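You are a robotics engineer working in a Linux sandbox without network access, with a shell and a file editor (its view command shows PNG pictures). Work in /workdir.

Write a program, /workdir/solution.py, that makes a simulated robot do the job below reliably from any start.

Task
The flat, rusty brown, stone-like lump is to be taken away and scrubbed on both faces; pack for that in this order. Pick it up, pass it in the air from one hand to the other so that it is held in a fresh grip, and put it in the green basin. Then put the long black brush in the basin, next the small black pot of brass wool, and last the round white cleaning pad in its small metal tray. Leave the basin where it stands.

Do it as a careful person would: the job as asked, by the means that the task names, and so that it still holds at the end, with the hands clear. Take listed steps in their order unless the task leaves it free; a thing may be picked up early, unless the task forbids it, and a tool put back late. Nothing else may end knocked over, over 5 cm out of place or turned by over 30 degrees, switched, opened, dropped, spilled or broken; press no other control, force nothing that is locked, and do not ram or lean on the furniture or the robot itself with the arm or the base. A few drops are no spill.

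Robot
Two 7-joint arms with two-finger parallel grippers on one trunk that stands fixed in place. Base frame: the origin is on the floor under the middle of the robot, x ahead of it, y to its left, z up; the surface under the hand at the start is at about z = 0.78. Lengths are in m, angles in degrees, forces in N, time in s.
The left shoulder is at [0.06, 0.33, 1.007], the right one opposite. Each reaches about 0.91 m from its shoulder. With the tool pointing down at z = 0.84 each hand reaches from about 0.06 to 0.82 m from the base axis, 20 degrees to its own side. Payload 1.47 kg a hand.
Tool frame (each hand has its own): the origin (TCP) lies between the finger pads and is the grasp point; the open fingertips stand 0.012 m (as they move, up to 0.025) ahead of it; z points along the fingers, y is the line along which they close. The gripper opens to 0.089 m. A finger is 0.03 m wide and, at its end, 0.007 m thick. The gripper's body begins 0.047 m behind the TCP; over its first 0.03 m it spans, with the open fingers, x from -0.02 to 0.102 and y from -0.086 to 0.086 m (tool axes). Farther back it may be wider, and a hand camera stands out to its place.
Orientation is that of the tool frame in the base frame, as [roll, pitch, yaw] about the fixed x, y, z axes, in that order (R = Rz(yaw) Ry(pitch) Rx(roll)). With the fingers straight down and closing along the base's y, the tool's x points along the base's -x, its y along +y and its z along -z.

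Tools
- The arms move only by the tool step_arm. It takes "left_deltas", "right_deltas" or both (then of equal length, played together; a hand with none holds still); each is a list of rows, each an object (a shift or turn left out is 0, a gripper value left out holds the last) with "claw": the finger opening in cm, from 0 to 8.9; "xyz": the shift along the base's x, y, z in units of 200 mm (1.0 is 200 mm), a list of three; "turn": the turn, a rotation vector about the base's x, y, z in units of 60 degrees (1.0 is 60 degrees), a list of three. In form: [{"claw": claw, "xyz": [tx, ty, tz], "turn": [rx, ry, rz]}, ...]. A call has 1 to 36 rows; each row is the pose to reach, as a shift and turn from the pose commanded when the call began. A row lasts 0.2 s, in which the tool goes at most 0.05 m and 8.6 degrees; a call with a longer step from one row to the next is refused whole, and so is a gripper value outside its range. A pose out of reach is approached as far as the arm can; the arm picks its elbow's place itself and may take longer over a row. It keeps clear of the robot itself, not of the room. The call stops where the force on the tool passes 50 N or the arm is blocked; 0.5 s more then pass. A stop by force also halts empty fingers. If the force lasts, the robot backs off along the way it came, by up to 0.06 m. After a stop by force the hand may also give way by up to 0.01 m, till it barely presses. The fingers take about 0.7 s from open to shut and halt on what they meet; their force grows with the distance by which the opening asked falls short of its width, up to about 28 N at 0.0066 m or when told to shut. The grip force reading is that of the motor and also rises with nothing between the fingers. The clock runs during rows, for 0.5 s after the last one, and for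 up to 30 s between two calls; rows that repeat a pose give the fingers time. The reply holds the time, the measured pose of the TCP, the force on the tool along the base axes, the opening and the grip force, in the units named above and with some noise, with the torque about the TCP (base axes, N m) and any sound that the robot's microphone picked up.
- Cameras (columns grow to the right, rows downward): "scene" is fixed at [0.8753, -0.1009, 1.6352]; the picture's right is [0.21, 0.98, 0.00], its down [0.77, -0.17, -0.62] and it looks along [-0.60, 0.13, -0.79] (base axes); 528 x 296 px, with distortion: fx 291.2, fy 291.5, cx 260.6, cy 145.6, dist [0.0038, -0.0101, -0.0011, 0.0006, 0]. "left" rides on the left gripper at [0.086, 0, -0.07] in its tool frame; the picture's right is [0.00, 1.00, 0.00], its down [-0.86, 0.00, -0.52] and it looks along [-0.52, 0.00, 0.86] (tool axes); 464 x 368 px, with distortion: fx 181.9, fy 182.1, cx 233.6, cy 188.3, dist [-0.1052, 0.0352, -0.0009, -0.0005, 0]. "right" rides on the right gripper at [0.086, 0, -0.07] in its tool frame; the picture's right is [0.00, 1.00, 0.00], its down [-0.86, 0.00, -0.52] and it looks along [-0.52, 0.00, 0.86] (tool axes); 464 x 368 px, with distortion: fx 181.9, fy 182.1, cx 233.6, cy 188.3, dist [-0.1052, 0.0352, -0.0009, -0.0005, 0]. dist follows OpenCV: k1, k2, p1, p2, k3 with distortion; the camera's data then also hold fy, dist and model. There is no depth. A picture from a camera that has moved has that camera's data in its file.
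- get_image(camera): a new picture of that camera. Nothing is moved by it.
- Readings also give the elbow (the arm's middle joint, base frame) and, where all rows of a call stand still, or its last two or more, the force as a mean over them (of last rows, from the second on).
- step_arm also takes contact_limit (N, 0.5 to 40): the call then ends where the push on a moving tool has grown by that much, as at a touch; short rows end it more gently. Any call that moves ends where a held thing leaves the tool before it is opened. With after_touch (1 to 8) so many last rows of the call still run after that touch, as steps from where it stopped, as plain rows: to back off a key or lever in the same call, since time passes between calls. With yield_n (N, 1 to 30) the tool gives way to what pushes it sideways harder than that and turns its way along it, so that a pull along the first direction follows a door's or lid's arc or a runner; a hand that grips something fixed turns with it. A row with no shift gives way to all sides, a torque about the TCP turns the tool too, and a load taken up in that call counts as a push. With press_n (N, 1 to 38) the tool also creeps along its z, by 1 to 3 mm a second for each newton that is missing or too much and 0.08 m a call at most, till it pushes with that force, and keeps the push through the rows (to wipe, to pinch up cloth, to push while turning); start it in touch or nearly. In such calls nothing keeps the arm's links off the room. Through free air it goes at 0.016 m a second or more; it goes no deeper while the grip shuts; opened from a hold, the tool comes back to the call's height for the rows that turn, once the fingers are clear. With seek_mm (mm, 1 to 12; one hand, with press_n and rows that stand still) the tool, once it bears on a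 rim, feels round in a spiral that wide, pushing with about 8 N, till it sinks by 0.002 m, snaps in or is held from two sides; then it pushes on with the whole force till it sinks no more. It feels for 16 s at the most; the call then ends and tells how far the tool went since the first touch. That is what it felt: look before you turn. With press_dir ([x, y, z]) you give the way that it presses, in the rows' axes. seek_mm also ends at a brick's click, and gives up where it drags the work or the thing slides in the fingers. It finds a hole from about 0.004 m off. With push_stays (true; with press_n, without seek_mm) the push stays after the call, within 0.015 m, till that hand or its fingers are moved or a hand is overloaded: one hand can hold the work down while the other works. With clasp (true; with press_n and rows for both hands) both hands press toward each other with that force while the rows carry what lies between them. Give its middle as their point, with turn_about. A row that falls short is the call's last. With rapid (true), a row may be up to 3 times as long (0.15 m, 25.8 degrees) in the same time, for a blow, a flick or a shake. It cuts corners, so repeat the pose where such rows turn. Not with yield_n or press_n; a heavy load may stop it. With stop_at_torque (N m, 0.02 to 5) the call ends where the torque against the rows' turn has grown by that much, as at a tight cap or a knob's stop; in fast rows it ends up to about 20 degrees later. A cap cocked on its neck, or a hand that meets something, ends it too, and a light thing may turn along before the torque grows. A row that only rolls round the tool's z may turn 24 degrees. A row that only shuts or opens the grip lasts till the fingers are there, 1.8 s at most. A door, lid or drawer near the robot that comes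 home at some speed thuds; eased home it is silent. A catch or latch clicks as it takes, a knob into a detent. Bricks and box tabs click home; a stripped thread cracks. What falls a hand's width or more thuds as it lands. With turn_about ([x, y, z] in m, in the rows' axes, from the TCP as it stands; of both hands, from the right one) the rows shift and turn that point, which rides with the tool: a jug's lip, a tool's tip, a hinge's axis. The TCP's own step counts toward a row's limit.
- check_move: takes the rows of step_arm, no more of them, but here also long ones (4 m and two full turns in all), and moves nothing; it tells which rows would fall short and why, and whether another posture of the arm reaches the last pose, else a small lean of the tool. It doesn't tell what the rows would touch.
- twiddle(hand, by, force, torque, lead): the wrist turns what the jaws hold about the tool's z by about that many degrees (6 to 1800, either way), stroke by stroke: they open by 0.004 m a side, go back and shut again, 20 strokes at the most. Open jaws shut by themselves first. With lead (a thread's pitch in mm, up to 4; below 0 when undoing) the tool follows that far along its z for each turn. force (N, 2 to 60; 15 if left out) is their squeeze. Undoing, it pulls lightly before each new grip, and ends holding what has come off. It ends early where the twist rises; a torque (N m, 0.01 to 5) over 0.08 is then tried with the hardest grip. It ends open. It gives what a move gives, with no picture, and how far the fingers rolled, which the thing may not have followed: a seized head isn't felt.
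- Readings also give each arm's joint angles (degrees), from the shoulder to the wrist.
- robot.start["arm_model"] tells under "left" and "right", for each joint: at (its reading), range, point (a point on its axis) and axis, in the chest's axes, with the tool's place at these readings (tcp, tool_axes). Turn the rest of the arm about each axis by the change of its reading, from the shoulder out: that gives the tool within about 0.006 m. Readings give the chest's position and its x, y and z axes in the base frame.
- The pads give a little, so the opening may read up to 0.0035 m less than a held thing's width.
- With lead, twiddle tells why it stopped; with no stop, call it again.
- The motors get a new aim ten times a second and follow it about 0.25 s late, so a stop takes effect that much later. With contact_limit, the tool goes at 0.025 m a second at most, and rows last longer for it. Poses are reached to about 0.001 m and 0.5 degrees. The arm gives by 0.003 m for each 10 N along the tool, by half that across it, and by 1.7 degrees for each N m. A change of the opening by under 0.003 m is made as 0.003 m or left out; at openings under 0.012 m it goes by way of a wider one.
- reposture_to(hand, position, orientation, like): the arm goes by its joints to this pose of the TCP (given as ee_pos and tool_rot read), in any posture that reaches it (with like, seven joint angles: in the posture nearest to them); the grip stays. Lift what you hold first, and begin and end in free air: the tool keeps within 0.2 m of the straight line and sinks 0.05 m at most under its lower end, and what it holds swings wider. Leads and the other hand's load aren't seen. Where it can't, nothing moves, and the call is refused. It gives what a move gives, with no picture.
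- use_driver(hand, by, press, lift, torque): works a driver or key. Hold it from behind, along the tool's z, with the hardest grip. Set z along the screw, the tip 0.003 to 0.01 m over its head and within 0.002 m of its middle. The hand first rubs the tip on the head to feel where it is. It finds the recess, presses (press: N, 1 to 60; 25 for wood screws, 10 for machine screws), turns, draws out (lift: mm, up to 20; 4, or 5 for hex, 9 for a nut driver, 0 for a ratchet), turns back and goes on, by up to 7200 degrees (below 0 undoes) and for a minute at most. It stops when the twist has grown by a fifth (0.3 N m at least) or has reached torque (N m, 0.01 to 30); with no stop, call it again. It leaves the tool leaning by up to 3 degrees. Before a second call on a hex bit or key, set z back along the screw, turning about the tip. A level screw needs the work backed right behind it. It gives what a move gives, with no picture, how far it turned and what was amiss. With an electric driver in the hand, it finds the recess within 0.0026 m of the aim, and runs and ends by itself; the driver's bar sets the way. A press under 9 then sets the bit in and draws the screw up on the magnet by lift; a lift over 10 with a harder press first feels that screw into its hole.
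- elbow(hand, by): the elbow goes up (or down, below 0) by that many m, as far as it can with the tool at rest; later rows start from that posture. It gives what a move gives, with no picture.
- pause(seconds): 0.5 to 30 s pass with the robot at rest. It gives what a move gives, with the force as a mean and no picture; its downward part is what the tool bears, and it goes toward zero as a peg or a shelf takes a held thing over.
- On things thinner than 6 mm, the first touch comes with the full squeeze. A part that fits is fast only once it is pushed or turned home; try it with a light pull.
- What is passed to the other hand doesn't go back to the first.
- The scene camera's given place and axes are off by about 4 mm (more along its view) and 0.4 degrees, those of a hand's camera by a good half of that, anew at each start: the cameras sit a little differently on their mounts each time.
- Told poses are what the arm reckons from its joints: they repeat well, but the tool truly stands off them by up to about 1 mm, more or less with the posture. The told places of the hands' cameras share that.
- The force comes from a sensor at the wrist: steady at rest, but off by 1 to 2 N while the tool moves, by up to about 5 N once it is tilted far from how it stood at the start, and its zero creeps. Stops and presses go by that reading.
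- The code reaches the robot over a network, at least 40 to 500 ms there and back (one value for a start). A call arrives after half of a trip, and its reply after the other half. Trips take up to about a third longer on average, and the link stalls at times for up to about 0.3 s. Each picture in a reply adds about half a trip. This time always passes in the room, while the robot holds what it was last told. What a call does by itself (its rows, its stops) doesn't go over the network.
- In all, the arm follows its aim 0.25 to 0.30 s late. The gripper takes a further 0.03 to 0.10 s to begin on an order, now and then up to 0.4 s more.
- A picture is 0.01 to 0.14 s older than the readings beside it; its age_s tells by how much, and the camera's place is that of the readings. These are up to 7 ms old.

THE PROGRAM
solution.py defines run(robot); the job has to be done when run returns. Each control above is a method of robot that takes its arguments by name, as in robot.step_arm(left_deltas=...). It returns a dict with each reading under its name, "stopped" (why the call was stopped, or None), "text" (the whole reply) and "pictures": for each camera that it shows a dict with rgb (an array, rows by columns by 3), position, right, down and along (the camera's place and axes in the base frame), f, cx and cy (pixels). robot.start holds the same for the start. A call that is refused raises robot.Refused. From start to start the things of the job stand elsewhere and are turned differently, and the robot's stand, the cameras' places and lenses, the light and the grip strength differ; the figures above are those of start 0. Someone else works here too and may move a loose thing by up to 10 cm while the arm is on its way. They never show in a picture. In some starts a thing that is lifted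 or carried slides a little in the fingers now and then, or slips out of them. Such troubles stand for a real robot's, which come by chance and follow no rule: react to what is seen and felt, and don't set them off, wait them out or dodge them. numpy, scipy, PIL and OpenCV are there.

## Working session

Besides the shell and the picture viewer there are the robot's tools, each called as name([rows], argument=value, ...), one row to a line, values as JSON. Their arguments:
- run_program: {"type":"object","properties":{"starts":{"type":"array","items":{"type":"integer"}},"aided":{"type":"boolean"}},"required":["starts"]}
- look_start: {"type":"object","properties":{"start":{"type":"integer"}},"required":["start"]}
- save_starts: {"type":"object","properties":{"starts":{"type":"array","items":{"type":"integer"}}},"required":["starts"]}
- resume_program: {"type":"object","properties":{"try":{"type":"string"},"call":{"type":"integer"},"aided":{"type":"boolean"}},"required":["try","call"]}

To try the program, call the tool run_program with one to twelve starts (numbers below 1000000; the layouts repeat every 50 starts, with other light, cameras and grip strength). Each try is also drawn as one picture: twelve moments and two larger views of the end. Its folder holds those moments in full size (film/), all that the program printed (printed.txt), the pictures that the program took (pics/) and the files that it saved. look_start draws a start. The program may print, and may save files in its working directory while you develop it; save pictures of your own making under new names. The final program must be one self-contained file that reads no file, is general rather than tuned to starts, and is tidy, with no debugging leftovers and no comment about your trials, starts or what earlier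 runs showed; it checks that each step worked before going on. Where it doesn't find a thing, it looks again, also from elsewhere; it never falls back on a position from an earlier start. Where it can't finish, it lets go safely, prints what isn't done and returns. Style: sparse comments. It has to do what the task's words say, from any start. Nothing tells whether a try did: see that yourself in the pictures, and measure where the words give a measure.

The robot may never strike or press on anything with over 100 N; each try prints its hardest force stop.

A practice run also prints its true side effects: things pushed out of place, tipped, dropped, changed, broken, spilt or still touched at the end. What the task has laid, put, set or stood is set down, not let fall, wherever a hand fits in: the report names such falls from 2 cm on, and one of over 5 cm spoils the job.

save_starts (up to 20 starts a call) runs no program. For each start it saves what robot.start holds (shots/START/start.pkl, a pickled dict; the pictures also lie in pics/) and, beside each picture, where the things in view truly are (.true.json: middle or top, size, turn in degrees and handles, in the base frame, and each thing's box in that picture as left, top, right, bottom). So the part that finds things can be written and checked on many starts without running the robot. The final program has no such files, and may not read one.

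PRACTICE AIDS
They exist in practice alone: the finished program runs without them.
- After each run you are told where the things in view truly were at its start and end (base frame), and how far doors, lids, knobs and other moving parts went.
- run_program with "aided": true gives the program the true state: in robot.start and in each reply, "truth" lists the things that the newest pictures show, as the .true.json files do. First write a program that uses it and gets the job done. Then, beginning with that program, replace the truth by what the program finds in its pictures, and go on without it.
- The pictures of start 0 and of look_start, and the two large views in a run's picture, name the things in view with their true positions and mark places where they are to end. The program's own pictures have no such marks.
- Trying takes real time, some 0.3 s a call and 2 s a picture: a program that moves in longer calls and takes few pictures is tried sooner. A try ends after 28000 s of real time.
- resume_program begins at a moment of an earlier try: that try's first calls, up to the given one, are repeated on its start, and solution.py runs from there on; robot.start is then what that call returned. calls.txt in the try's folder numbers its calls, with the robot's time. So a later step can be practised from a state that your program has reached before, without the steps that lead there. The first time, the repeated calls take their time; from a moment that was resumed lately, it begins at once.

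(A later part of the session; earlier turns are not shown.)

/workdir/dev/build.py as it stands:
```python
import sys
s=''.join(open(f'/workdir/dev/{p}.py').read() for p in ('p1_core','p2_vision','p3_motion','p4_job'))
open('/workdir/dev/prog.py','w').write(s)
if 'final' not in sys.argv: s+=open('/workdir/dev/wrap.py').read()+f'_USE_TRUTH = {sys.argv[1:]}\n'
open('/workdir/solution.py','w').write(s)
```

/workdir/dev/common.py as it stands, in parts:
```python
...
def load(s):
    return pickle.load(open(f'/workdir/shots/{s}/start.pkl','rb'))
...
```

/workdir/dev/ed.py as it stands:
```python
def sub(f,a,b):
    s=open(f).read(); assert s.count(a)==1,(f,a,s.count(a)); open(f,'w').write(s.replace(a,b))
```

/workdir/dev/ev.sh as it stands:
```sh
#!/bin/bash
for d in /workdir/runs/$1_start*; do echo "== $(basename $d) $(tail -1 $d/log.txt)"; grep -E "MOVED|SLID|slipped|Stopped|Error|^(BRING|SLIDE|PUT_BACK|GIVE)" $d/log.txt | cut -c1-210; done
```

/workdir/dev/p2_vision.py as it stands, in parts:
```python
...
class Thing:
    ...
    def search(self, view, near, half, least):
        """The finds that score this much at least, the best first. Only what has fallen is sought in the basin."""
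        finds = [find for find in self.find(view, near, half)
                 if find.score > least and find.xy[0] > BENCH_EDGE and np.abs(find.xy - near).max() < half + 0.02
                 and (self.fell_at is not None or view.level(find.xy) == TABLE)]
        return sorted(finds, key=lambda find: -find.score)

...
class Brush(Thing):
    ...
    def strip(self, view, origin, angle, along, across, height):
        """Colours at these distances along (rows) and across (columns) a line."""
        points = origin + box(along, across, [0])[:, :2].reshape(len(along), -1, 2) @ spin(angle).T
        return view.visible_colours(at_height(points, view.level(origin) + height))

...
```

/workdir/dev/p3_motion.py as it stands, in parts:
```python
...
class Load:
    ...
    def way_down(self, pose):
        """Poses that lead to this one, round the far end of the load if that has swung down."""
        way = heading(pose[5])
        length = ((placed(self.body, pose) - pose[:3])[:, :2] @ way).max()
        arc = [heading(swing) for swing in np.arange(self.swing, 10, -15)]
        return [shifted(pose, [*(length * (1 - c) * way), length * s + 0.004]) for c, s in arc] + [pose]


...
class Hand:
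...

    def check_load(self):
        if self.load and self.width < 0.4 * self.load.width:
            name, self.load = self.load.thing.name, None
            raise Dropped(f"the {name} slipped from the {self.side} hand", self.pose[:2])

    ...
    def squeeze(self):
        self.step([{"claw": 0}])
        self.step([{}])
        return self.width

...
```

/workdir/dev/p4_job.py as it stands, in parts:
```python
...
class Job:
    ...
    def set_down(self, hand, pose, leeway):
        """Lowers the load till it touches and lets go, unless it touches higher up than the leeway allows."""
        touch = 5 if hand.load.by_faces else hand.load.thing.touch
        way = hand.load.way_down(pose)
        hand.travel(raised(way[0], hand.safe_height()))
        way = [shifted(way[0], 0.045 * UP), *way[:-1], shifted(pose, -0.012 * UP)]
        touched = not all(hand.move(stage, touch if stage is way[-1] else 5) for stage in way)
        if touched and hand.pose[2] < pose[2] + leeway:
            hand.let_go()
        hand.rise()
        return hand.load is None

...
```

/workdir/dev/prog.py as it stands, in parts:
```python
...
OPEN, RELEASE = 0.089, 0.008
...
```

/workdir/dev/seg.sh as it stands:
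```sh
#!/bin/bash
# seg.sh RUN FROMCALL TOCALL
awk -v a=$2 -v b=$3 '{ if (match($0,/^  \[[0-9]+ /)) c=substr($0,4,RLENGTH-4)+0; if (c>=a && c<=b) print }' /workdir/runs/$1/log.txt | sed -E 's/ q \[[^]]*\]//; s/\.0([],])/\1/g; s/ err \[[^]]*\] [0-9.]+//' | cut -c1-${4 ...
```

```bash
cd /workdir; echo "early stops of the lump's first stage:"; python - <<'E'
import glob,re
n=0;bad=[]
for f in sorted(glob.glob('runs/0[2-4]*/log.txt')):
    for l in open(f):
        m=re.search(r'\] l \[([^]]*)\] \[-?0\.0, -48\.0, -?0\.0\] T err \[([^]]*)\]',l)
        if m:
            z=float(m.group(1).split(',')[2]); e=float(m.group(2).split(',')[2]); n+=1
            if 'stopped' in l and (z>0.84 or e>18): print(f, re.sub(r' q \[[^]]*\]','',l)[:200].strip())
print(n)
E
sed -n 100,260p dev/p2_vision.py
```

```text
early stops of the lump's first stage:
runs/037_start494/log.txt [37 86s] l [0.387, 0.077, 0.867] [0.0, -48.0, 0.0] T err [0.3, 0.1, 12.7] 0.4 w 0.0235 F [-0.7, 0.0, -8.6] IN [0.0, -0.0, 21.0] tilt 42 yaw 34 stopped in row 21 (left hand): the force on the tool ch
runs/038_start519/log.txt [39 86s] l [0.387, 0.131, 0.868] [0.0, -48.0, 0.0] T err [0.5, 0.3, 92.9] 0.2 w 0.0237 F [-0.4, -0.6, -8.5] IN [-0.0, 0.0, 22.0] tilt 42 yaw 34 stopped in row 3 (left hand): the force on the tool ch
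292
    """A thing had better graze the thin brush than be wedged between the bulky ones."""

    def __init__(self, grid, taken):
        super().__init__(grid, taken)
        bulky = Ground(grid, ndimage.binary_opening(taken, grid.radii(0.014) < 0.0145))
        self.room = np.minimum(bulky.room, self.room + 0.005)


class Thing:
    """Sizes are in m; spot is the place meant for it in the basin, tips the height of the fingertips in a grip."""

    touch, sure, headroom = 4.0, 0.6, 0.0
    spot_angle = None
    plain_from_afar, fell_at = True, None

    def bears(self, lean):
        """Whether a hand that leans so far can carry it."""
        return True

    def may_have_tumbled(self, xy):
        return self.fell_at is not None and np.linalg.norm(xy - self.fell_at) < 0.22

    def fits(self, width):
        """Whether jaws that stand this far apart have it between them."""
        return self.widths[0] < width < self.widths[1]

    def search(self, view, near, half, least):
        """The finds that score this much at least, the best first. Only what has fallen is sought in the basin."""
        finds = [find for find in self.find(view, near, half)
                 if find.score > least and find.xy[0] > BENCH_EDGE and np.abs(find.xy - near).max() < half + 0.02
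                 and (self.fell_at is not None or view.level(find.xy) == TABLE)]
        return sorted(finds, key=lambda find: -find.score)

    def footprint(self, find, grown=0.0):
        return find.xy + circle(self.radius + grown)

    def body(self, find, level, grown=0.0):
        return prism(self.footprint(find, grown), level, level + self.height)

    def holds(self, find):
        return [Hold(find.xy, yaw) for yaw in range(-180, 180, 10)]

    def tip_height(self, find):
        return self.tips

    def review(self, load, view, pose):
        """Corrects the load by a picture of it in the hand, where that matters."""


class Lump(Thing):
    name = "rusty lump"
    height, width, opening, touch = 0.024, 0.081, OPEN, 12.0
    widths = 0.076, 0.0865
    area, headroom = 0.0047, 0.03
    spot = 0.05 * heading(PASSING)
    OUTLINE = np.array([(-40.4, -19.4), (-44.5, 7), (-20.2, 34.6), (25.1, 29.7),
                        (44.5, -3.7), (33, -25.5), (20.6, -38.7)]) / 1000
    WIDEST = 0.0065
    CORNERS = np.vstack([at_height(OUTLINE * 0.87, 0.012), at_height(OUTLINE, WIDEST),
                         at_height(OUTLINE * 0.65, -0.012)])
    # Where jaws hold it in balance: the bearing of a straight side, the shift along that side, and a cost.
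    SIDES = (139.3, 0.003, 0.0), (28.5, -0.007, 1.2)

    def bears(self, lean):
        return -16 <= lean <= 9

    def frame(self, find, level):
        return at_height(find.xy, level + self.height / 2), find.axes

    def corners(self, centre, axes):
        return self.CORNERS @ axes.T + centre

    def footprint(self, find, grown=0.0):
        outline = self.OUTLINE * (1 + grown / 0.037) * [1, -1 if find.roll else 1]
        edges = np.linspace(outline, np.roll(outline, -1, axis=0), 4, endpoint=False).reshape(-1, 2)
        return find.xy + edges @ spin(find.angle).T

    def holds(self, find):
        centre, axes = self.frame(find, TABLE)
        options = []
        for side, shift, cost in self.SIDES:
            span = self.OUTLINE @ heading(side)
            middle = heading(side) * (span.max() + span.min()) / 2 + heading(side - 90) * shift
            normal = (axes @ np.r_[heading(side), 0])[:2]
            options += [Hold((centre + axes @ np.r_[middle, 0])[:2], bearing(normal) + turn, cost, -0.004 * normal)
                        for turn in (-90, 90)]
        return options

    def tip_height(self, find):
        return 0.0005 if find.roll else 0.004

    def find(self, view, near, half):
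        grid = Grid(near, half + 0.06, 0.003)
        rust = view.sample(rustiness(view) * view.clear, at_height(grid.xy, TABLE + 0.018))
        score = grid.mean(rust, 0.036) - grid.mean(rust, 0.065, 0.052)
        peaks = grid.peaks(score, 0.06, 0.3, most=3)
        return [self.fit_lying(view, grid.xy[index]) for _, index in peaks]

    def fit_lying(self, view, xy):
        match = Silhouettes([view.toward(xy)], rustiness)

        def corners(x, roll):
            return self.corners(*self.frame(Find(0, xy + x[:2] / 1000, x[2], roll), view.level(xy)))

        def refine(x, roll):
            fit = optimize.minimize(lambda y: -match.within(corners(y, roll)), x, method="Nelder-Mead",
                                    options={"initial_simplex": x + np.vstack([np.zeros(3), np.diag([2, 2, 5])]),
                                             "xatol": 0.1, "fatol": 1})
            return fit.fun, fit.x, roll

        guesses = [(np.array([0.0, 0.0, angle]), roll) for angle in range(0, 360, 30) for roll in (0, 180)]
        _, x, roll = min((refine(*guess) for guess in guesses), key=lambda fit: fit[0])
        return Find(match.agreement(corners(x, roll)), xy + x[:2] / 1000, x[2], roll)

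    def fit_held(self, views, centre, axes, tool):
        """Corrects its place in a hand with these axes, where it can slide and swing between the pads."""
        match = Silhouettes(views, rustiness)
        spread = np.array([10, 1.5, 6, 2, 25, 2.0])
        area = match.area_of(self.corners(centre, axes))

        def frame(x):
            return centre + tool @ x[:3] / 1000, Rotation.from_rotvec(tool @ x[3:], degrees=True).as_matrix() @ axes

        def misfit(x):
            return 0.002 * np.sum((x / spread) ** 2) - match.within(self.corners(*frame(x))) / area

        fits = [optimize.minimize(misfit, [0, 0, 0, 0, swing, 0], method="Powell", options={"xtol": 0.01})
                for swing in (0, -30, 30)]
        best = frame(min(fits, key=lambda fit: fit.fun).x)
        return *best, match.agreement(self.corners(*best))


class Silhouettes:
    """Compares the outline of a convex body with the pixels of some views that have its colour."""

    def __init__(self, views, likeness):
        self.views = views
        self.masks = [likeness(view) for view in views]
        self.sums = [np.cumsum((2 * mask - 1) * view.clear, axis=1) for mask, view in zip(self.masks, views)]

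    def within(self, points):
        """Fitting pixels less other ones inside the outline, summed along its edge by Green's theorem."""
        total = 0.0
        for view, sums in zip(self.views, self.sums):
            hull = cv2.convexHull(view.project(points).astype(np.float32))[:, 0]
            sides = np.roll(hull, -1, axis=0) - hull
            edge = hull[:, None] + sides[:, None] * np.linspace(0.025, 0.975, 20, dtype=np.float32)[:, None]
            values = cv2.remap(sums, edge[..., 0] - 0.5, edge[..., 1], cv2.INTER_LINEAR, None, cv2.BORDER_REPLICATE)
            total += float(values.mean(axis=1) @ sides[:, 1])
        return total

    def area_of(self, points):
        return max(1.0, sum(float(view.clear[view.cover(points)].sum()) for view in self.views))

    def agreement(self, points):
        around = points + 0.3 * (points - points.mean(axis=0))
        shared = union = 0.0
        for view, mask in zip(self.views, self.masks):
            inside, near = view.cover(points), view.cover(around)
            shared += (mask * view.clear)[inside].sum()
            union += view.clear[inside].sum() + (mask * view.clear)[near & ~inside].sum()
```

```bash
cd /workdir/dev; mkdir -p bak11; cp p?_*.py bak11/; python - <<'E'
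from ed import sub
sub('p4_job.py','''        touch = 5 if hand.load.by_faces else hand.load.thing.touch
        way = hand.load.way_down(pose)
''','''        touch, way = hand.load.thing.touch, hand.load.way_down(pose)
''')
sub('p4_job.py','''touch if stage is way[-1] else 5) for stage in way)''','''touch if stage is way[-1] else touch + 1) for stage in way)''')
sub('p2_vision.py','''    height, width, opening, touch = 0.024, 0.081, OPEN, 12.0
''','''    height, width, opening = 0.024, 0.081, OPEN
    touch = 13.0  # more than its weight, so that a jolt in the fingers doesn't pass for a touch
''')
sub('p3_motion.py','''    def check_load(self):
        if self.load and self.width''','''    def check_load(self):
        if self.load and self.job.reading[self.side + "_gripper_force"] < 8:
            self.squeeze()
        if self.load and self.width''')
E
diff -r bak11 . | grep -v "^Only"; python build.py
```

```text
diff -r bak11/p2_vision.py ./p2_vision.py
151c151,152
<     height, width, opening, touch = 0.024, 0.081, OPEN, 12.0
---
>     height, width, opening = 0.024, 0.081, OPEN
>     touch = 13.0  # more than its weight, so that a jolt in the fingers doesn't pass for a touch
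diff -r bak11/p3_motion.py ./p3_motion.py
155a156,157
>         if self.load and self.job.reading[self.side + "_gripper_force"] < 8:
>             self.squeeze()
diff -r bak11/p4_job.py ./p4_job.py
465,466c465
<         touch = 5 if hand.load.by_faces else hand.load.thing.touch
<         way = hand.load.way_down(pose)
---
>         touch, way = hand.load.thing.touch, hand.load.way_down(pose)
469c468
<         touched = not all(hand.move(stage, touch if stage is way[-1] else 5) for stage in way)
---
>         touched = not all(hand.move(stage, touch if stage is way[-1] else touch + 1) for stage in way)
```

run_program(starts=[1041,494,519,1044,1013,1014,545,546,547,548,549,550], aided=true)

```text
start 1041: the program ran to its end; ended at 349 s after 129 calls; force stops 0; side effects: none; picture: runs/051_start1041/film.png
truly, at the start (base frame, m): rusty scrap iron lump middle [0.323, -0.183, 0.792], turned 115.0 degrees; basin top [0.34, 0.13, 0.784], turned 90.0 degrees; flux brush middle [0.376, -0.073, 0.789], turned -162.0 degrees; brass wool tip cleaner middle [0.54, 0.13, 0.795], turned 90.0 degrees; alcohol pad middle [0.629, 0.123, 0.787], turned 83.0 degrees; basin middle [0.34, 0.13, 0.833], turned 90.0 degrees; soldering iron middle [0.573, 0.23, 0.825], turned -180.0 degrees; soldering station middle [0.544, 0.38, 0.83], turned 90.0 degrees; insulating tape middle [0.5, -0.165, 0.789], turned 90.0 degrees; lid middle [0.52, -0.07, 0.798], turned 90.0 degrees; rosin tin middle [0.52, -0.07, 0.79], turned 90.0 degrees; soldering iron stand middle [0.58, 0.23, 0.807], turned 90.0 degrees
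truly, at the end (base frame, m): rusty scrap iron lump middle [0.34, 0.078, 0.796], turned 31.0 degrees; basin top [0.34, 0.13, 0.784], turned 90.0 degrees; flux brush middle [0.296, 0.132, 0.793], turned 75.0 degrees; brass wool tip cleaner middle [0.357, 0.176, 0.799], turned 58.0 degrees; alcohol pad middle [0.41, 0.13, 0.791], turned -83.0 degrees; cross screwdriver middle [0.23, -0.45, 0.795], turned 90.0 degrees; soldering station plug middle [0.52, 0.653, 0.88], turned 0.0 degrees; soldering station middle [0.544, 0.38, 0.83], turned 90.0 degrees; soldering station cord middle [0.514, 0.56, 0.794]; anode cap middle [0.545, -0.445, 0.787], turned 90.0 degrees; temperature dial middle [0.618, 0.398, 0.813], turned to 0.0 degrees (shut 0.0, open 270.0); tube neck board middle [0.535, -0.281, 0.789], turned 90.0 degrees; soldering station switch middle [0.611, 0.344, 0.814], turned to -12.0 degrees (shut -12.0, open 12.0); basin middle [0.34, 0.13, 0.833], turned 90.0 degrees
truly, parts that move: temperature dial turns from 0 (shut) to 270 (open) degrees: 0 at the start, 0 to 0 on the way, 0 at the end; soldering station switch turns from -12 (shut) to 12 (open) degrees: -12 at the start, -12 to -12 on the way, -12 at the end
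the rusty lump slipped from the right hand; fetching it again
All four things are in the basin.
cpu 11 s pics 28 calls 129

start 494: the program ran to its end; ended at 335 s after 134 calls; force stops 0; side effects: none; picture: runs/051_start494/film.png
truly, at the start (base frame, m): rusty scrap iron lump middle [0.425, -0.091, 0.792], turned 86.0 degrees; basin top [0.39, 0.13, 0.784], turned 90.0 degrees; flux brush middle [0.67, -0.015, 0.789], turned 94.0 degrees; brass wool tip cleaner middle [0.655, 0.139, 0.795], turned 23.0 degrees; alcohol pad middle [0.914, 0.135, 0.787], turned -3.0 degrees; basin middle [0.39, 0.13, 0.833], turned 90.0 degrees; insulating tape middle [0.55, -0.165, 0.789], turned 90.0 degrees; lid middle [0.57, -0.07, 0.798], turned 90.0 degrees; rosin tin middle [0.57, -0.07, 0.79], turned 90.0 degrees; soldering station middle [0.594, 0.38, 0.83], turned 90.0 degrees; soldering iron middle [0.623, 0.23, 0.825], turned -180.0 degrees
truly, at the end (base frame, m): rusty scrap iron lump middle [0.39, 0.072, 0.796], turned 34.0 degrees; basin top [0.39, 0.13, 0.784], turned 90.0 degrees; flux brush middle [0.343, 0.133, 0.793], turned 79.0 degrees; brass wool tip cleaner middle [0.392, 0.174, 0.799], turned 61.0 degrees; alcohol pad middle [0.461, 0.133, 0.791], turned 140.0 degrees; cross screwdriver middle [0.28, -0.45, 0.795], turned 90.0 degrees; soldering station plug middle [0.57, 0.653, 0.88], turned 0.0 degrees; soldering station middle [0.594, 0.38, 0.83], turned 90.0 degrees; soldering station cord middle [0.564, 0.56, 0.794]; anode cap middle [0.595, -0.445, 0.787], turned 90.0 degrees; basin middle [0.39, 0.13, 0.833], turned 90.0 degrees; tube neck board middle [0.585, -0.281, 0.789], turned 90.0 degrees
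truly, parts that move: soldering station switch turns from -12 (shut) to 12 (open) degrees: -12 at the start, -12 to -12 on the way, -12 at the end; temperature dial turns from 0 (shut) to 270 (open) degrees: 0 at the start, 0 to 0 on the way, 0 at the end; lighter lever slides from 0 (shut) to 3 (open) mm: -0 at the start, -0 to -0 on the way, -0 at the end
All four things are in the basin.
cpu 12 s pics 28 calls 134

start 519: the program ran to its end; ended at 440 s after 194 calls; force stops 0; side effects: none; picture: runs/051_start519/film.png
truly, at the start (base frame, m): rusty scrap iron lump middle [0.287, -0.169, 0.792], turned -171.0 degrees; basin top [0.39, 0.18, 0.784], turned 90.0 degrees; flux brush middle [0.67, 0.035, 0.789], turned 94.0 degrees; brass wool tip cleaner middle [0.621, 0.189, 0.795], turned -106.0 degrees; alcohol pad middle [0.913, 0.188, 0.787], turned 13.0 degrees; basin middle [0.39, 0.18, 0.833], turned 90.0 degrees; insulating tape middle [0.55, -0.115, 0.789], turned 90.0 degrees; lid middle [0.57, -0.02, 0.798], turned 90.0 degrees; solder reel middle [0.616, 0.077, 0.794], turned 70.0 degrees; soldering iron middle [0.623, 0.28, 0.825], turned -180.0 degrees; rosin tin middle [0.57, -0.02, 0.79], turned 90.0 degrees; tube neck board middle [0.585, -0.231, 0.789], turned 90.0 degrees; soldering iron stand middle [0.63, 0.28, 0.807], turned 90.0 degrees
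truly, at the end (base frame, m): rusty scrap iron lump middle [0.389, 0.127, 0.796], turned 32.0 degrees; basin top [0.39, 0.18, 0.784], turned 90.0 degrees; flux brush middle [0.334, 0.185, 0.793], turned 85.0 degrees; brass wool tip cleaner middle [0.389, 0.229, 0.799], turned -86.0 degrees; alcohol pad middle [0.459, 0.192, 0.791], turned -170.0 degrees; cross screwdriver middle [0.28, -0.4, 0.795], turned 90.0 degrees; soldering station middle [0.594, 0.43, 0.83], turned 90.0 degrees; soldering station plug middle [0.57, 0.703, 0.88], turned 0.0 degrees; basin middle [0.39, 0.18, 0.833], turned 90.0 degrees; soldering station cord middle [0.564, 0.61, 0.794]; anode cap middle [0.595, -0.395, 0.787], turned 90.0 degrees
truly, parts that move: soldering station switch turns from -12 (shut) to 12 (open) degrees: -12 at the start, -12 to -12 on the way, -12 at the end; temperature dial turns from 0 (shut) to 270 (open) degrees: 0 at the start, 0 to 0 on the way, 0 at the end; lighter lever slides from 0 (shut) to 3 (open) mm: -0 at the start, -0 to -0 on the way, -0 at the end
the rusty lump slipped from the right hand; fetching it again
the rusty lump slipped from the right hand; fetching it again
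the cleaning pad slipped from the left hand; fetching it again
All four things are in the basin.
cpu 16 s pics 40 calls 194

start 1044: the program ran to its end; ended at 435 s after 152 calls; force stops 0; side effects: none; picture: runs/051_start1044/film.png
truly, at the start (base frame, m): rusty scrap iron lump middle [0.425, -0.091, 0.792], turned 86.0 degrees; basin top [0.39, 0.13, 0.784], turned 90.0 degrees; flux brush middle [0.67, -0.015, 0.789], turned 94.0 degrees; brass wool tip cleaner middle [0.655, 0.139, 0.795], turned 23.0 degrees; alcohol pad middle [0.914, 0.135, 0.787], turned -3.0 degrees; basin middle [0.39, 0.13, 0.833], turned 90.0 degrees; soldering station middle [0.594, 0.38, 0.83], turned 90.0 degrees; soldering iron middle [0.623, 0.23, 0.825], turned -180.0 degrees; lid middle [0.57, -0.07, 0.798], turned 90.0 degrees
truly, at the end (base frame, m): rusty scrap iron lump middle [0.391, 0.08, 0.796], turned 33.0 degrees; basin top [0.39, 0.13, 0.784], turned 90.0 degrees; flux brush middle [0.344, 0.135, 0.793], turned 79.0 degrees; brass wool tip cleaner middle [0.4, 0.18, 0.799], turned 38.0 degrees; alcohol pad middle [0.462, 0.142, 0.791], turned 119.0 degrees; cross screwdriver middle [0.28, -0.45, 0.795], turned 90.0 degrees; soldering station plug middle [0.57, 0.653, 0.88], turned 0.0 degrees; soldering station middle [0.594, 0.38, 0.83], turned 90.0 degrees; soldering station cord middle [0.564, 0.56, 0.794]; basin middle [0.39, 0.13, 0.833], turned 90.0 degrees; tube neck board middle [0.585, -0.281, 0.789], turned 90.0 degrees
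truly, parts that move: soldering station switch turns from -12 (shut) to 12 (open) degrees: -12 at the start, -12 to -12 on the way, -12 at the end; temperature dial turns from 0 (shut) to 270 (open) degrees: 0 at the start, 0 to 0 on the way, 0 at the end; lighter lever slides from 0 (shut) to 3 (open) mm: -0 at the start, -0 to -0 on the way, -0 at the end
the rusty lump slipped from the right hand; fetching it again
All four things are in the basin.
cpu 13 s pics 31 calls 152

start 1013: the program ran to its end; ended at 320 s after 123 calls; force stops 0; side effects: none; picture: runs/051_start1013/film.png
truly, at the start (base frame, m): rusty scrap iron lump middle [0.394, -0.311, 0.792], turned -145.0 degrees; basin top [0.34, 0.13, 0.784], turned 90.0 degrees; flux brush middle [0.657, -0.11, 0.789], turned -174.0 degrees; brass wool tip cleaner middle [0.54, 0.13, 0.795], turned 90.0 degrees; alcohol pad middle [0.636, 0.128, 0.787], turned 9.0 degrees; basin middle [0.34, 0.13, 0.833], turned 90.0 degrees; insulating tape middle [0.5, -0.165, 0.789], turned 90.0 degrees; lid middle [0.52, -0.07, 0.798], turned 90.0 degrees; tube neck board middle [0.535, -0.281, 0.789], turned 90.0 degrees; rosin tin middle [0.52, -0.07, 0.79], turned 90.0 degrees; soldering iron middle [0.573, 0.23, 0.825], turned -180.0 degrees
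truly, at the end (base frame, m): rusty scrap iron lump middle [0.347, 0.032, 0.796], turned 6.0 degrees; basin top [0.348, 0.107, 0.784], turned 84.0 degrees; flux brush middle [0.296, 0.117, 0.793], turned -103.0 degrees; brass wool tip cleaner middle [0.349, 0.156, 0.799], turned 61.0 degrees; alcohol pad middle [0.396, 0.11, 0.791], turned -49.0 degrees; cross screwdriver middle [0.23, -0.45, 0.795], turned 90.0 degrees; soldering station middle [0.544, 0.38, 0.83], turned 90.0 degrees; soldering station cord middle [0.514, 0.56, 0.794]; anode cap middle [0.545, -0.445, 0.787], turned 90.0 degrees; degaussing lead middle [0.599, -0.556, 0.8]; tube neck board middle [0.535, -0.281, 0.789], turned 90.0 degrees
truly, parts that move: soldering station switch turns from -12 (shut) to 12 (open) degrees: -12 at the start, -12 to -12 on the way, -12 at the end; temperature dial turns from 0 (shut) to 270 (open) degrees: 0 at the start, 0 to 0 on the way, 0 at the end; lighter lever slides from 0 (shut) to 3 (open) mm: -0 at the start, -0 to -0 on the way, -0 at the end
All four things are in the basin.
cpu 11 s pics 27 calls 123

start 1014: the program ran to its end; ended at 295 s after 125 calls; force stops 0; side effects: none; picture: runs/051_start1014/film.png
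truly, at the start (base frame, m): rusty scrap iron lump middle [0.295, -0.17, 0.792], turned -28.0 degrees; basin top [0.34, 0.13, 0.784], turned 90.0 degrees; flux brush middle [0.62, -0.015, 0.789], turned 94.0 degrees; brass wool tip cleaner middle [0.54, 0.13, 0.795], turned 90.0 degrees; alcohol pad middle [0.624, 0.123, 0.787], turned 24.0 degrees; basin middle [0.34, 0.13, 0.833], turned 90.0 degrees; insulating tape middle [0.5, -0.165, 0.789], turned 90.0 degrees; lid middle [0.52, -0.07, 0.798], turned 90.0 degrees; rosin tin middle [0.52, -0.07, 0.79], turned 90.0 degrees; tube neck board middle [0.535, -0.281, 0.789], turned 90.0 degrees; solder reel middle [0.566, 0.028, 0.794], turned 70.0 degrees; soldering iron middle [0.573, 0.23, 0.825], turned -180.0 degrees; soldering station middle [0.544, 0.38, 0.83], turned 90.0 degrees; soldering iron stand middle [0.58, 0.23, 0.807], turned 90.0 degrees
truly, at the end (base frame, m): rusty scrap iron lump middle [0.344, 0.085, 0.796], turned -139.0 degrees; basin top [0.34, 0.13, 0.784], turned 90.0 degrees; flux brush middle [0.288, 0.136, 0.793], turned 85.0 degrees; brass wool tip cleaner middle [0.337, 0.182, 0.799], turned 75.0 degrees; alcohol pad middle [0.412, 0.148, 0.791], turned -106.0 degrees; cross screwdriver middle [0.23, -0.45, 0.795], turned 90.0 degrees; soldering station plug middle [0.52, 0.653, 0.88], turned 0.0 degrees; soldering station middle [0.544, 0.38, 0.83], turned 90.0 degrees; soldering station cord middle [0.514, 0.56, 0.794]; anode cap middle [0.545, -0.445, 0.787], turned 90.0 degrees; degaussing lead middle [0.599, -0.556, 0.8]; temperature dial middle [0.618, 0.398, 0.813], turned to 0.0 degrees (shut 0.0, open 270.0); tube neck board middle [0.535, -0.281, 0.789], turned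 90.0 degrees; soldering station switch middle [0.611, 0.344, 0.814], turned to -12.0 degrees (shut -12.0, open 12.0); basin middle [0.34, 0.13, 0.833], turned 90.0 degrees
truly, parts that move: temperature dial turns from 0 (shut) to 270 (open) degrees: 0 at the start, 0 to 0 on the way, 0 at the end; soldering station switch turns from -12 (shut) to 12 (open) degrees: -12 at the start, -12 to -12 on the way, -12 at the end
the rusty lump slipped from the right hand; fetching it again
All four things are in the basin.
cpu 11 s pics 27 calls 125

start 545: the program ran to its end; ended at 319 s after 131 calls; force stops 0; side effects: none; picture: runs/051_start545/film.png
truly, at the start (base frame, m): rusty scrap iron lump middle [0.425, -0.325, 0.792], turned -180.0 degrees; basin top [0.39, 0.13, 0.784], turned 90.0 degrees; flux brush middle [0.67, -0.015, 0.789], turned 94.0 degrees; brass wool tip cleaner middle [0.59, 0.13, 0.795], turned 90.0 degrees; alcohol pad middle [0.672, 0.119, 0.787], turned -95.0 degrees; basin middle [0.39, 0.13, 0.833], turned 90.0 degrees; insulating tape middle [0.55, -0.165, 0.789], turned 90.0 degrees; soldering iron middle [0.623, 0.23, 0.825], turned -180.0 degrees; lid middle [0.57, -0.07, 0.798], turned 90.0 degrees; rosin tin middle [0.57, -0.07, 0.79], turned 90.0 degrees; solder reel middle [0.616, 0.027, 0.794], turned 70.0 degrees; soldering station middle [0.594, 0.38, 0.83], turned 90.0 degrees; soldering iron stand middle [0.63, 0.23, 0.807], turned 90.0 degrees; tube neck board middle [0.585, -0.281, 0.789], turned 90.0 degrees
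truly, at the end (base frame, m): rusty scrap iron lump middle [0.392, 0.081, 0.796], turned -140.0 degrees; basin top [0.39, 0.13, 0.784], turned 90.0 degrees; flux brush middle [0.335, 0.131, 0.793], turned 88.0 degrees; brass wool tip cleaner middle [0.388, 0.181, 0.799], turned 67.0 degrees; alcohol pad middle [0.46, 0.143, 0.791], turned 121.0 degrees; cross screwdriver middle [0.28, -0.45, 0.795], turned 90.0 degrees; soldering station plug middle [0.57, 0.653, 0.88], turned 0.0 degrees; soldering station middle [0.594, 0.38, 0.83], turned 90.0 degrees; soldering station cord middle [0.564, 0.56, 0.794]; anode cap middle [0.595, -0.445, 0.787], turned 90.0 degrees; basin middle [0.39, 0.13, 0.833], turned 90.0 degrees; tube neck board middle [0.585, -0.281, 0.789], turned 90.0 degrees
truly, parts that move: soldering station switch turns from -12 (shut) to 12 (open) degrees: -12 at the start, -12 to -12 on the way, -12 at the end; temperature dial turns from 0 (shut) to 270 (open) degrees: 0 at the start, 0 to 0 on the way, 0 at the end
the rusty lump slipped from the right hand; fetching it again
All four things are in the basin.
cpu 11 s pics 28 calls 131

start 546: the program ran to its end; ended at 386 s after 161 calls; force stops 0; side effects: none; picture: runs/051_start546/film.png
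truly, at the start (base frame, m): rusty scrap iron lump middle [0.287, -0.135, 0.792], turned -170.0 degrees; basin top [0.39, 0.13, 0.784], turned 90.0 degrees; flux brush middle [0.67, -0.015, 0.789], turned 94.0 degrees; brass wool tip cleaner middle [0.59, 0.13, 0.795], turned 90.0 degrees; alcohol pad middle [0.675, 0.14, 0.787], turned 90.0 degrees; basin middle [0.39, 0.13, 0.833], turned 90.0 degrees; lid middle [0.57, -0.07, 0.798], turned 90.0 degrees; insulating tape middle [0.55, -0.165, 0.789], turned 90.0 degrees; rosin tin middle [0.57, -0.07, 0.79], turned 90.0 degrees; solder reel middle [0.616, 0.027, 0.794], turned 70.0 degrees; tube neck board middle [0.585, -0.281, 0.789], turned 90.0 degrees; soldering iron middle [0.623, 0.23, 0.825], turned -180.0 degrees; soldering station middle [0.594, 0.38, 0.83], turned 90.0 degrees
truly, at the end (base frame, m): rusty scrap iron lump middle [0.395, 0.083, 0.796], turned -141.0 degrees; basin top [0.39, 0.13, 0.784], turned 90.0 degrees; flux brush middle [0.336, 0.13, 0.793], turned 89.0 degrees; brass wool tip cleaner middle [0.39, 0.178, 0.799], turned 63.0 degrees; alcohol pad middle [0.463, 0.141, 0.791], turned -21.0 degrees; cross screwdriver middle [0.28, -0.45, 0.795], turned 90.0 degrees; soldering station plug middle [0.57, 0.653, 0.88], turned 0.0 degrees; soldering station middle [0.594, 0.38, 0.83], turned 90.0 degrees; soldering station cord middle [0.564, 0.56, 0.794]; anode cap middle [0.595, -0.445, 0.787], turned 90.0 degrees; basin middle [0.39, 0.13, 0.833], turned 90.0 degrees; tube neck board middle [0.585, -0.281, 0.789], turned 90.0 degrees
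truly, parts that move: soldering station switch turns from -12 (shut) to 12 (open) degrees: -12 at the start, -12 to -12 on the way, -12 at the end; temperature dial turns from 0 (shut) to 270 (open) degrees: 0 at the start, 0 to 0 on the way, 0 at the end; lighter lever slides from 0 (shut) to 3 (open) mm: -0 at the start, -0 to -0 on the way, -0 at the end
the rusty lump slipped from the right hand; fetching it again
the rusty lump slipped from the right hand; fetching it again
the rusty lump slipped from the right hand; fetching it again
All four things are in the basin.
cpu 13 s pics 33 calls 161

start 547: the program ran to its end; ended at 255 s after 110 calls; force stops 0; side effects: none; picture: runs/051_start547/film.png
truly, at the start (base frame, m): rusty scrap iron lump middle [0.264, -0.119, 0.792], turned -59.0 degrees; basin top [0.34, 0.18, 0.784], turned 90.0 degrees; flux brush middle [0.62, 0.035, 0.789], turned 94.0 degrees; brass wool tip cleaner middle [0.54, 0.18, 0.795], turned 90.0 degrees; alcohol pad middle [0.625, 0.19, 0.787], turned 90.0 degrees; basin middle [0.34, 0.18, 0.833], turned 90.0 degrees; lid middle [0.52, -0.02, 0.798], turned 90.0 degrees; insulating tape middle [0.5, -0.115, 0.789], turned 90.0 degrees; soldering iron middle [0.573, 0.28, 0.825], turned -180.0 degrees; solder reel middle [0.566, 0.078, 0.794], turned 70.0 degrees; tube neck board middle [0.535, -0.231, 0.789], turned 90.0 degrees; soldering station middle [0.544, 0.43, 0.83], turned 90.0 degrees
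truly, at the end (base frame, m): rusty scrap iron lump middle [0.343, 0.134, 0.796], turned -141.0 degrees; basin top [0.34, 0.18, 0.784], turned 90.0 degrees; flux brush middle [0.29, 0.188, 0.793], turned 82.0 degrees; brass wool tip cleaner middle [0.338, 0.231, 0.799], turned 82.0 degrees; alcohol pad middle [0.41, 0.196, 0.791], turned -18.0 degrees; cross screwdriver middle [0.23, -0.4, 0.795], turned 90.0 degrees; soldering station middle [0.544, 0.43, 0.83], turned 90.0 degrees; soldering station plug middle [0.52, 0.703, 0.88], turned 0.0 degrees; soldering station cord middle [0.514, 0.61, 0.794]; anode cap middle [0.545, -0.395, 0.787], turned 90.0 degrees; basin middle [0.34, 0.18, 0.833], turned 90.0 degrees; degaussing lead middle [0.599, -0.506, 0.8]; temperature dial middle [0.618, 0.448, 0.813], turned to 0.0 degrees (shut 0.0, open 270.0); soldering station switch middle [0.611, 0.394, 0.814], turned to -12.0 degrees (shut -12.0, open 12.0); soldering iron middle [0.573, 0.28, 0.825], turned -180.0 degrees; tube neck board middle [0.535, -0.231, 0.789], turned 90.0 degrees
truly, parts that move: temperature dial turns from 0 (shut) to 270 (open) degrees: 0 at the start, 0 to 0 on the way, 0 at the end; soldering station switch turns from -12 (shut) to 12 (open) degrees: -12 at the start, -12 to -12 on the way, -12 at the end
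All four things are in the basin.
cpu 9 s pics 24 calls 110

start 548: the program ran to its end; ended at 272 s after 114 calls; force stops 0; side effects: none; picture: runs/051_start548/film.png
truly, at the start (base frame, m): rusty scrap iron lump middle [0.268, -0.237, 0.792], turned 5.0 degrees; basin top [0.34, 0.13, 0.784], turned 90.0 degrees; flux brush middle [0.62, -0.015, 0.789], turned 94.0 degrees; brass wool tip cleaner middle [0.54, 0.13, 0.795], turned 90.0 degrees; alcohol pad middle [0.657, 0.125, 0.787], turned 129.0 degrees; insulating tape middle [0.5, -0.165, 0.789], turned 90.0 degrees; lid middle [0.52, -0.07, 0.798], turned 90.0 degrees; basin middle [0.34, 0.13, 0.833], turned 90.0 degrees; rosin tin middle [0.52, -0.07, 0.79], turned 90.0 degrees; tube neck board middle [0.535, -0.281, 0.789], turned 90.0 degrees; solder reel middle [0.566, 0.027, 0.794], turned 70.0 degrees; soldering iron middle [0.573, 0.23, 0.825], turned -180.0 degrees; thick cable offcut middle [0.678, -0.142, 0.784]; soldering iron stand middle [0.58, 0.23, 0.807], turned 90.0 degrees; soldering station middle [0.544, 0.38, 0.83], turned 90.0 degrees
truly, at the end (base frame, m): rusty scrap iron lump middle [0.343, 0.08, 0.796], turned -141.0 degrees; basin top [0.34, 0.13, 0.784], turned 90.0 degrees; flux brush middle [0.29, 0.135, 0.793], turned 85.0 degrees; brass wool tip cleaner middle [0.338, 0.179, 0.799], turned 84.0 degrees; alcohol pad middle [0.409, 0.142, 0.791], turned -16.0 degrees; cross screwdriver middle [0.23, -0.45, 0.795], turned 90.0 degrees; soldering station plug middle [0.52, 0.653, 0.88], turned 0.0 degrees; soldering station middle [0.544, 0.38, 0.83], turned 90.0 degrees; soldering station cord middle [0.514, 0.56, 0.794]; anode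 cap middle [0.545, -0.445, 0.787], turned 90.0 degrees; degaussing lead middle [0.599, -0.556, 0.8]; temperature dial middle [0.619, 0.398, 0.813], turned to 0.0 degrees (shut 0.0, open 270.0); tube neck board middle [0.535, -0.281, 0.789], turned 90.0 degrees; soldering station switch middle [0.611, 0.344, 0.814], turned to -12.0 degrees (shut -12.0, open 12.0); basin middle [0.34, 0.13, 0.833], turned 90.0 degrees
truly, parts that move: temperature dial turns from 0 (shut) to 270 (open) degrees: 0 at the start, 0 to 0 on the way, 0 at the end; soldering station switch turns from -12 (shut) to 12 (open) degrees: -12 at the start, -12 to -12 on the way, -12 at the end
All four things are in the basin.
cpu 10 s pics 24 calls 114

start 549: the program ran to its end; ended at 288 s after 113 calls; force stops 0; side effects: none; picture: runs/051_start549/film.png
truly, at the start (base frame, m): rusty scrap iron lump middle [0.381, -0.123, 0.792], turned -142.0 degrees; basin top [0.39, 0.13, 0.784], turned 90.0 degrees; flux brush middle [0.67, -0.015, 0.789], turned 94.0 degrees; brass wool tip cleaner middle [0.59, 0.13, 0.795], turned 90.0 degrees; alcohol pad middle [0.702, 0.123, 0.787], turned 86.0 degrees; basin middle [0.39, 0.13, 0.833], turned 90.0 degrees; soldering station middle [0.594, 0.38, 0.83], turned 90.0 degrees; soldering iron middle [0.623, 0.23, 0.825], turned -180.0 degrees; soldering iron stand middle [0.63, 0.23, 0.807], turned 90.0 degrees; soldering station switch middle [0.661, 0.344, 0.814], turned to -12.0 degrees (shut -12.0, open 12.0); lid middle [0.57, -0.07, 0.798], turned 90.0 degrees; insulating tape middle [0.55, -0.165, 0.789], turned 90.0 degrees; temperature dial middle [0.669, 0.398, 0.813], turned to 0.0 degrees (shut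 0.0, open 270.0); rosin tin middle [0.57, -0.07, 0.79], turned 90.0 degrees; solder reel middle [0.616, 0.027, 0.794], turned 70.0 degrees; tube neck board middle [0.585, -0.281, 0.789], turned 90.0 degrees
truly, at the end (base frame, m): rusty scrap iron lump middle [0.392, 0.079, 0.796], turned -142.0 degrees; basin top [0.39, 0.13, 0.784], turned 90.0 degrees; flux brush middle [0.334, 0.129, 0.793], turned 89.0 degrees; brass wool tip cleaner middle [0.388, 0.179, 0.799], turned 68.0 degrees; alcohol pad middle [0.46, 0.144, 0.791], turned -65.0 degrees; cross screwdriver middle [0.28, -0.45, 0.795], turned 90.0 degrees; soldering station plug middle [0.57, 0.653, 0.88], turned 0.0 degrees; soldering station middle [0.594, 0.38, 0.83], turned 90.0 degrees; soldering station cord middle [0.564, 0.56, 0.794]; basin middle [0.39, 0.13, 0.833], turned 90.0 degrees; tube neck board middle [0.585, -0.281, 0.789], turned 90.0 degrees
truly, parts that move: soldering station switch turns from -12 (shut) to 12 (open) degrees: -12 at the start, -12 to -12 on the way, -12 at the end; temperature dial turns from 0 (shut) to 270 (open) degrees: 0 at the start, 0 to 0 on the way, 0 at the end
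All four things are in the basin.
cpu 10 s pics 24 calls 113

start 550: the program ran to its end; ended at 254 s after 111 calls; force stops 0; side effects: none; picture: runs/051_start550/film.png
truly, at the start (base frame, m): rusty scrap iron lump middle [0.309, -0.211, 0.792], turned -61.0 degrees; basin top [0.34, 0.13, 0.784], turned 90.0 degrees; flux brush middle [0.62, -0.015, 0.789], turned 94.0 degrees; brass wool tip cleaner middle [0.54, 0.13, 0.795], turned 90.0 degrees; alcohol pad middle [0.616, 0.123, 0.787], turned 86.0 degrees; basin middle [0.34, 0.13, 0.833], turned 90.0 degrees; soldering station middle [0.544, 0.38, 0.83], turned 90.0 degrees; soldering iron middle [0.573, 0.23, 0.825], turned -180.0 degrees; soldering iron stand middle [0.58, 0.23, 0.807], turned 90.0 degrees; soldering station switch middle [0.611, 0.344, 0.814], turned to -12.0 degrees (shut -12.0, open 12.0); lid middle [0.52, -0.07, 0.798], turned 90.0 degrees; insulating tape middle [0.5, -0.165, 0.789], turned 90.0 degrees; temperature dial middle [0.619, 0.398, 0.813], turned to 0.0 degrees (shut 0.0, open 270.0); rosin tin middle [0.52, -0.07, 0.79], turned 90.0 degrees; solder reel middle [0.566, 0.027, 0.794], turned 70.0 degrees; tube neck board middle [0.535, -0.281, 0.789], turned 90.0 degrees
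truly, at the end (base frame, m): rusty scrap iron lump middle [0.343, 0.082, 0.796], turned -142.0 degrees; basin top [0.34, 0.13, 0.784], turned 90.0 degrees; flux brush middle [0.288, 0.135, 0.793], turned 85.0 degrees; brass wool tip cleaner middle [0.338, 0.178, 0.799], turned 84.0 degrees; alcohol pad middle [0.406, 0.143, 0.791], turned -60.0 degrees; cross screwdriver middle [0.23, -0.45, 0.795], turned 90.0 degrees; soldering station plug middle [0.52, 0.653, 0.88], turned 0.0 degrees; soldering station middle [0.544, 0.38, 0.83], turned 90.0 degrees; soldering station cord middle [0.514, 0.56, 0.794]; anode cap middle [0.545, -0.445, 0.787], turned 90.0 degrees; temperature dial middle [0.619, 0.398, 0.813], turned to 0.0 degrees (shut 0.0, open 270.0); tube neck board middle [0.535, -0.281, 0.789], turned 90.0 degrees; soldering station switch middle [0.611, 0.344, 0.814], turned to -12.0 degrees (shut -12.0, open 12.0); basin middle [0.34, 0.13, 0.833], turned 90.0 degrees
truly, parts that move: soldering station switch turns from -12 (shut) to 12 (open) degrees: -12 at the start, -12 to -12 on the way, -12 at the end; temperature dial turns from 0 (shut) to 270 (open) degrees: 0 at the start, 0 to 0 on the way, 0 at the end
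All four things are in the basin.
cpu 10 s pics 24 calls 111
```

```bash
cd /workdir/dev; ./ev.sh 051; ./seg.sh 051_start1013 26 46 260
```

```text
== 051_start1013 cpu 11 s pics 27 calls 123
  SLID call 35 t 93-97 left rusty lump [-0.0, -0.0, 14.0] -> [0.0, -0.0, 18.0] tilt 13 -> 41 z 0.953 w 0.0237 
  MOVED call 39 basin [0.34, 0.13, 0.833] -> [0.348, 0.106, 0.833] d 0.025 yaw 90.0 -> 84.0 tilt 0
  SLID call 61 t 163-169 right black brush [35.0, 0.0, 17.0] -> [35.0, -1.0, 21.0] tilt 0 -> 4 z 0.974 w 0.012 
  MOVED call 77 brass wool tip cleaner [0.54, 0.13, 0.795] -> [0.522, 0.106, 0.795] d 0.030 yaw 90.0 -> 88.0 tilt 0
== 051_start1014 cpu 11 s pics 27 calls 125
the rusty lump slipped from the right hand; fetching it again
  SLID call 116 t 262-270 left cleaning pad [-3.0, 1.0, 16.0] -> [-3.0, -1.0, 17.0] tilt 1 -> 1 z 0.918 w 0.0548 
== 051_start1041 cpu 11 s pics 28 calls 129
the rusty lump slipped from the right hand; fetching it again
  SLID call 119 t 310-316 left cleaning pad [-2.0, 1.0, 16.0] -> [-2.0, -0.0, 5.0] tilt 0 -> 0 z 0.93 w 0.0541 
== 051_start1044 cpu 13 s pics 31 calls 152
the rusty lump slipped from the right hand; fetching it again
  SLID call 75 t 199-201 left black brush [35.0, -0.0, 16.0] -> [35.0, 0.0, 19.0] tilt 0 -> 3 z 0.828 w 0.012 
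  MOVED call 114 battery [1.1, 0.239, 0.787] -> [1.1, 0.312, 0.787] d 0.073 yaw 170.0 -> -175.0 tilt 15
  MOVED call 119 battery [1.1, 0.312, 0.787] -> [1.1, 0.239, 0.787] d 0.073 yaw -175.0 -> 170.0 tilt 15
BRING_NEARER cleaning pad
== 051_start494 cpu 12 s pics 28 calls 134
  SLID call 34 t 76-79 left rusty lump [2.0, 1.0, 18.0] -> [2.0, 1.0, 22.0] tilt 14 -> 41 z 0.951 w 0.0235 
  MOVED call 96 battery [1.1, 0.238, 0.787] -> [1.1, 0.312, 0.787] d 0.074 yaw 170.0 -> -175.0 tilt 15
  MOVED call 101 battery [1.1, 0.312, 0.787] -> [1.1, 0.238, 0.787] d 0.074 yaw -175.0 -> 170.0 tilt 15
BRING_NEARER cleaning pad
  SLID call 103 t 235-241 left cleaning pad [-11.0, -0.0, 19.0] -> [-13.0, -1.0, 18.0] tilt 1 -> 26 z 0.914 w 0.0552 
== 051_start519 cpu 16 s pics 40 calls 194
  MOVED call 11 rusty scrap iron lump [0.287, -0.169, 0.792] -> [0.375, -0.151, 0.792] d 0.090 yaw -171.0 -> -168.0 tilt 0
  SLID call 27 t 54-57 right rusty lump [2.0, 0.0, 9.0] -> [-3.0, 8.0, 167.0] tilt 0 -> 0 z 0.792 w 0.024 stopped in row 12 (right hand): the held thing left the tool; the commanded pose is now th
the rusty lump slipped from the right hand; fetching it again
the rusty lump slipped from the right hand; fetching it again
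  SLID call 100 t 206-212 left black brush [34.0, 0.0, 17.0] -> [36.0, 0.0, 21.0] tilt 0 -> 3 z 0.974 w 0.012 
  MOVED call 137 battery [1.1, 0.288, 0.787] -> [1.1, 0.362, 0.787] d 0.074 yaw 170.0 -> -175.0 tilt 15
  MOVED call 143 battery [1.1, 0.362, 0.787] -> [1.1, 0.288, 0.787] d 0.074 yaw -175.0 -> 170.0 tilt 15
BRING_NEARER cleaning pad
  MOVED call 154 neck board wire [0.748, -0.306, 0.832] -> [0.748, -0.314, 0.834] d 0.008 yaw None -> None tilt None
  MOVED call 156 neck board wire [0.748, -0.314, 0.834] -> [0.748, -0.306, 0.832] d 0.008 yaw None -> None tilt None
the cleaning pad slipped from the left hand; fetching it again
  MOVED call 171 neck board wire [0.748, -0.306, 0.832] -> [0.748, -0.314, 0.834] d 0.008 yaw None -> None tilt None
  MOVED call 174 neck board wire [0.748, -0.314, 0.834] -> [0.748, -0.306, 0.832] d 0.008 yaw None -> None tilt None
== 051_start545 cpu 11 s pics 28 calls 131
  SLID call 20 t 46-51 right rusty lump [3.0, 0.0, 10.0] -> [21.0, -6.0, 159.0] tilt 8 -> 0 z 0.792 w 0.0 stopped in row 20 (right hand): the held thing left the tool; the commanded pose is now th
the rusty lump slipped from the right hand; fetching it again
  SLID call 122 t 290-294 left cleaning pad [-3.0, 1.0, 16.0] -> [-3.0, -0.0, 12.0] tilt 0 -> 0 z 0.923 w 0.0544 
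== 051_start546 cpu 13 s pics 33 calls 161
  SLID call 21 t 54-57 right rusty lump [7.0, -3.0, 6.0] -> [18.0, 15.0, 162.0] tilt 7 -> 0 z 0.792 w 0.0224 stopped in row 13 (right hand): the held thing left the tool; the commanded pose is now th
the rusty lump slipped from the right hand; fetching it again
the rusty lump slipped from the right hand; fetching it again
  SLID call 53 t 128-133 right rusty lump [-4.0, 0.0, 10.0] -> [26.0, 7.0, 158.0] tilt 10 -> 0 z 0.792 w 0.0 stopped in row 21 (right hand): the held thing left the tool; the commanded pose is now th
the rusty lump slipped from the right hand; fetching it again
== 051_start547 cpu 9 s pics 24 calls 110
== 051_start548 cpu 10 s pics 24 calls 114
  SLID call 35 t 80-84 left rusty lump [-1.0, -0.0, 12.0] -> [-1.0, 0.0, 15.0] tilt 15 -> 42 z 0.955 w 0.0237 
== 051_start549 cpu 10 s pics 24 calls 113
== 051_start550 cpu 10 s pics 24 calls 111
  [27 76s] l [0.319, -0.107, 0.958] [0, -78, 1]  w 0.046 F [0.4, -0.1, 0.2] IN [-0, -2, 85] tilt 15 yaw 39 
  [28 81s] l [0.32, -0.175, 0.943] [0, -78, 1] T w 0.046 F [0.4, -0.1, 0.2] IN [0, -1, 14] tilt 15 yaw 40 
  squeeze left 0.0237 26.7 [-0.2, -1.2, 0.8]
  [32 87s] r [0.322, -0.205, 1.008] [-0, 15, -90]  w 0.0889 F [-0.2, 0, 0.2] IN [2, 1, 72] tilt 13 yaw 131 
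  [33 92s] r [0.32, -0.47, 1.1] [0, 0, -28]  w 0.0889 F [-0.2, 0.5, 0]  
PUT_IN_BASIN rusty lump
  [34 93s] l [0.32, -0.175, 0.965] [0, -77, 1]  w 0.0237 F [0.4, -0.1, -8.6] IN [-0, -0, 14] tilt 13 yaw 40 
  SLID call 35 t 93-97 left rusty lump [-0, -0, 14] -> [0, -0, 18] tilt 13 -> 41 z 0.953 w 0.0237 
  [35 97s] l [0.337, 0.078, 0.965] [0, -48, 0]  w 0.0237 F [0.2, 0, -8.6] IN [0, -0, 18] tilt 41 yaw 33 
  pic 7 scene follow_basin call 36
  follow False
  [37 100s] l [0.337, 0.078, 0.965] [0, -48, 0]  w 0.0237 F [0.3, 0, -8.5] IN [-0, -0, 18] tilt 41 yaw 34 
  [38 106s] l [0.337, 0.078, 0.866] [0, -48, 0] T w 0.0237 F [0.2, -0.1, -8.4] IN [0, -0, 18] tilt 42 yaw 33 
  MOVED call 39 basin [0.34, 0.13, 0.833] -> [0.348, 0.106, 0.833] d 0.025 yaw 90.0 -> 84.0 tilt 0
  [39 110s] l [0.337, 0.078, 0.809] [0, -48, 0] T w 0.0117 F [-0.5, 1.4, -1.1] IN [9, 14, 51] tilt 0 yaw 6 stopped in row 19 (left hand): the held thing left the tool; the comma
  [40 112s] l [0.337, 0.078, 0.809] [0, -48, 0] T w 0.0112 F [0.2, 0.8, 1] IN [9, 14, 51] tilt 0 yaw 6 stopped in row 5 (left hand): the force on the tool changed by as much
  [41 116s] l [0.339, 0.108, 0.838] [0, -48, 0]  w 0.0801 F [0.4, -0.3, 0.3] IN [8, 21, 85] tilt 0 yaw 6 
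  [42 118s] l [0.339, 0.131, 0.858] [0, -48, 0]  w 0.0793 F [-0.2, -3.6, 0.1]  
  [43 120s] l [0.338, 0.13, 0.935] [-0, -48, -0]  w 0.0801 F [0.3, -0.2, 0.1]  
  [44 125s] l [0.324, 0.142, 1.02] [0, 0, -36]  w 0.0801 F [0.1, -0.2, 0]  
  pic 8 left study_basin call 45
  basin [0.348, 0.106] [0, -1] taken cm2 53.160000000000004
  gained True 53.2
PACK black brush
PICK black brush
  [46 129s] l [0.611, 0.082, 1.023] [20, -9, -24]  w 0.0801 F [0.2, -0.1, 0.2]  
  pic 9 left survey call 48
  find black brush pic 9 score 1.00 [0.659, -0.109] ang 186 roll 0 ERR [2.2, 1.2] yaw 0.0 tilt 0
  grip ('right', [0.623, -0.113, 0.805], [0, 0, 6], False)
```

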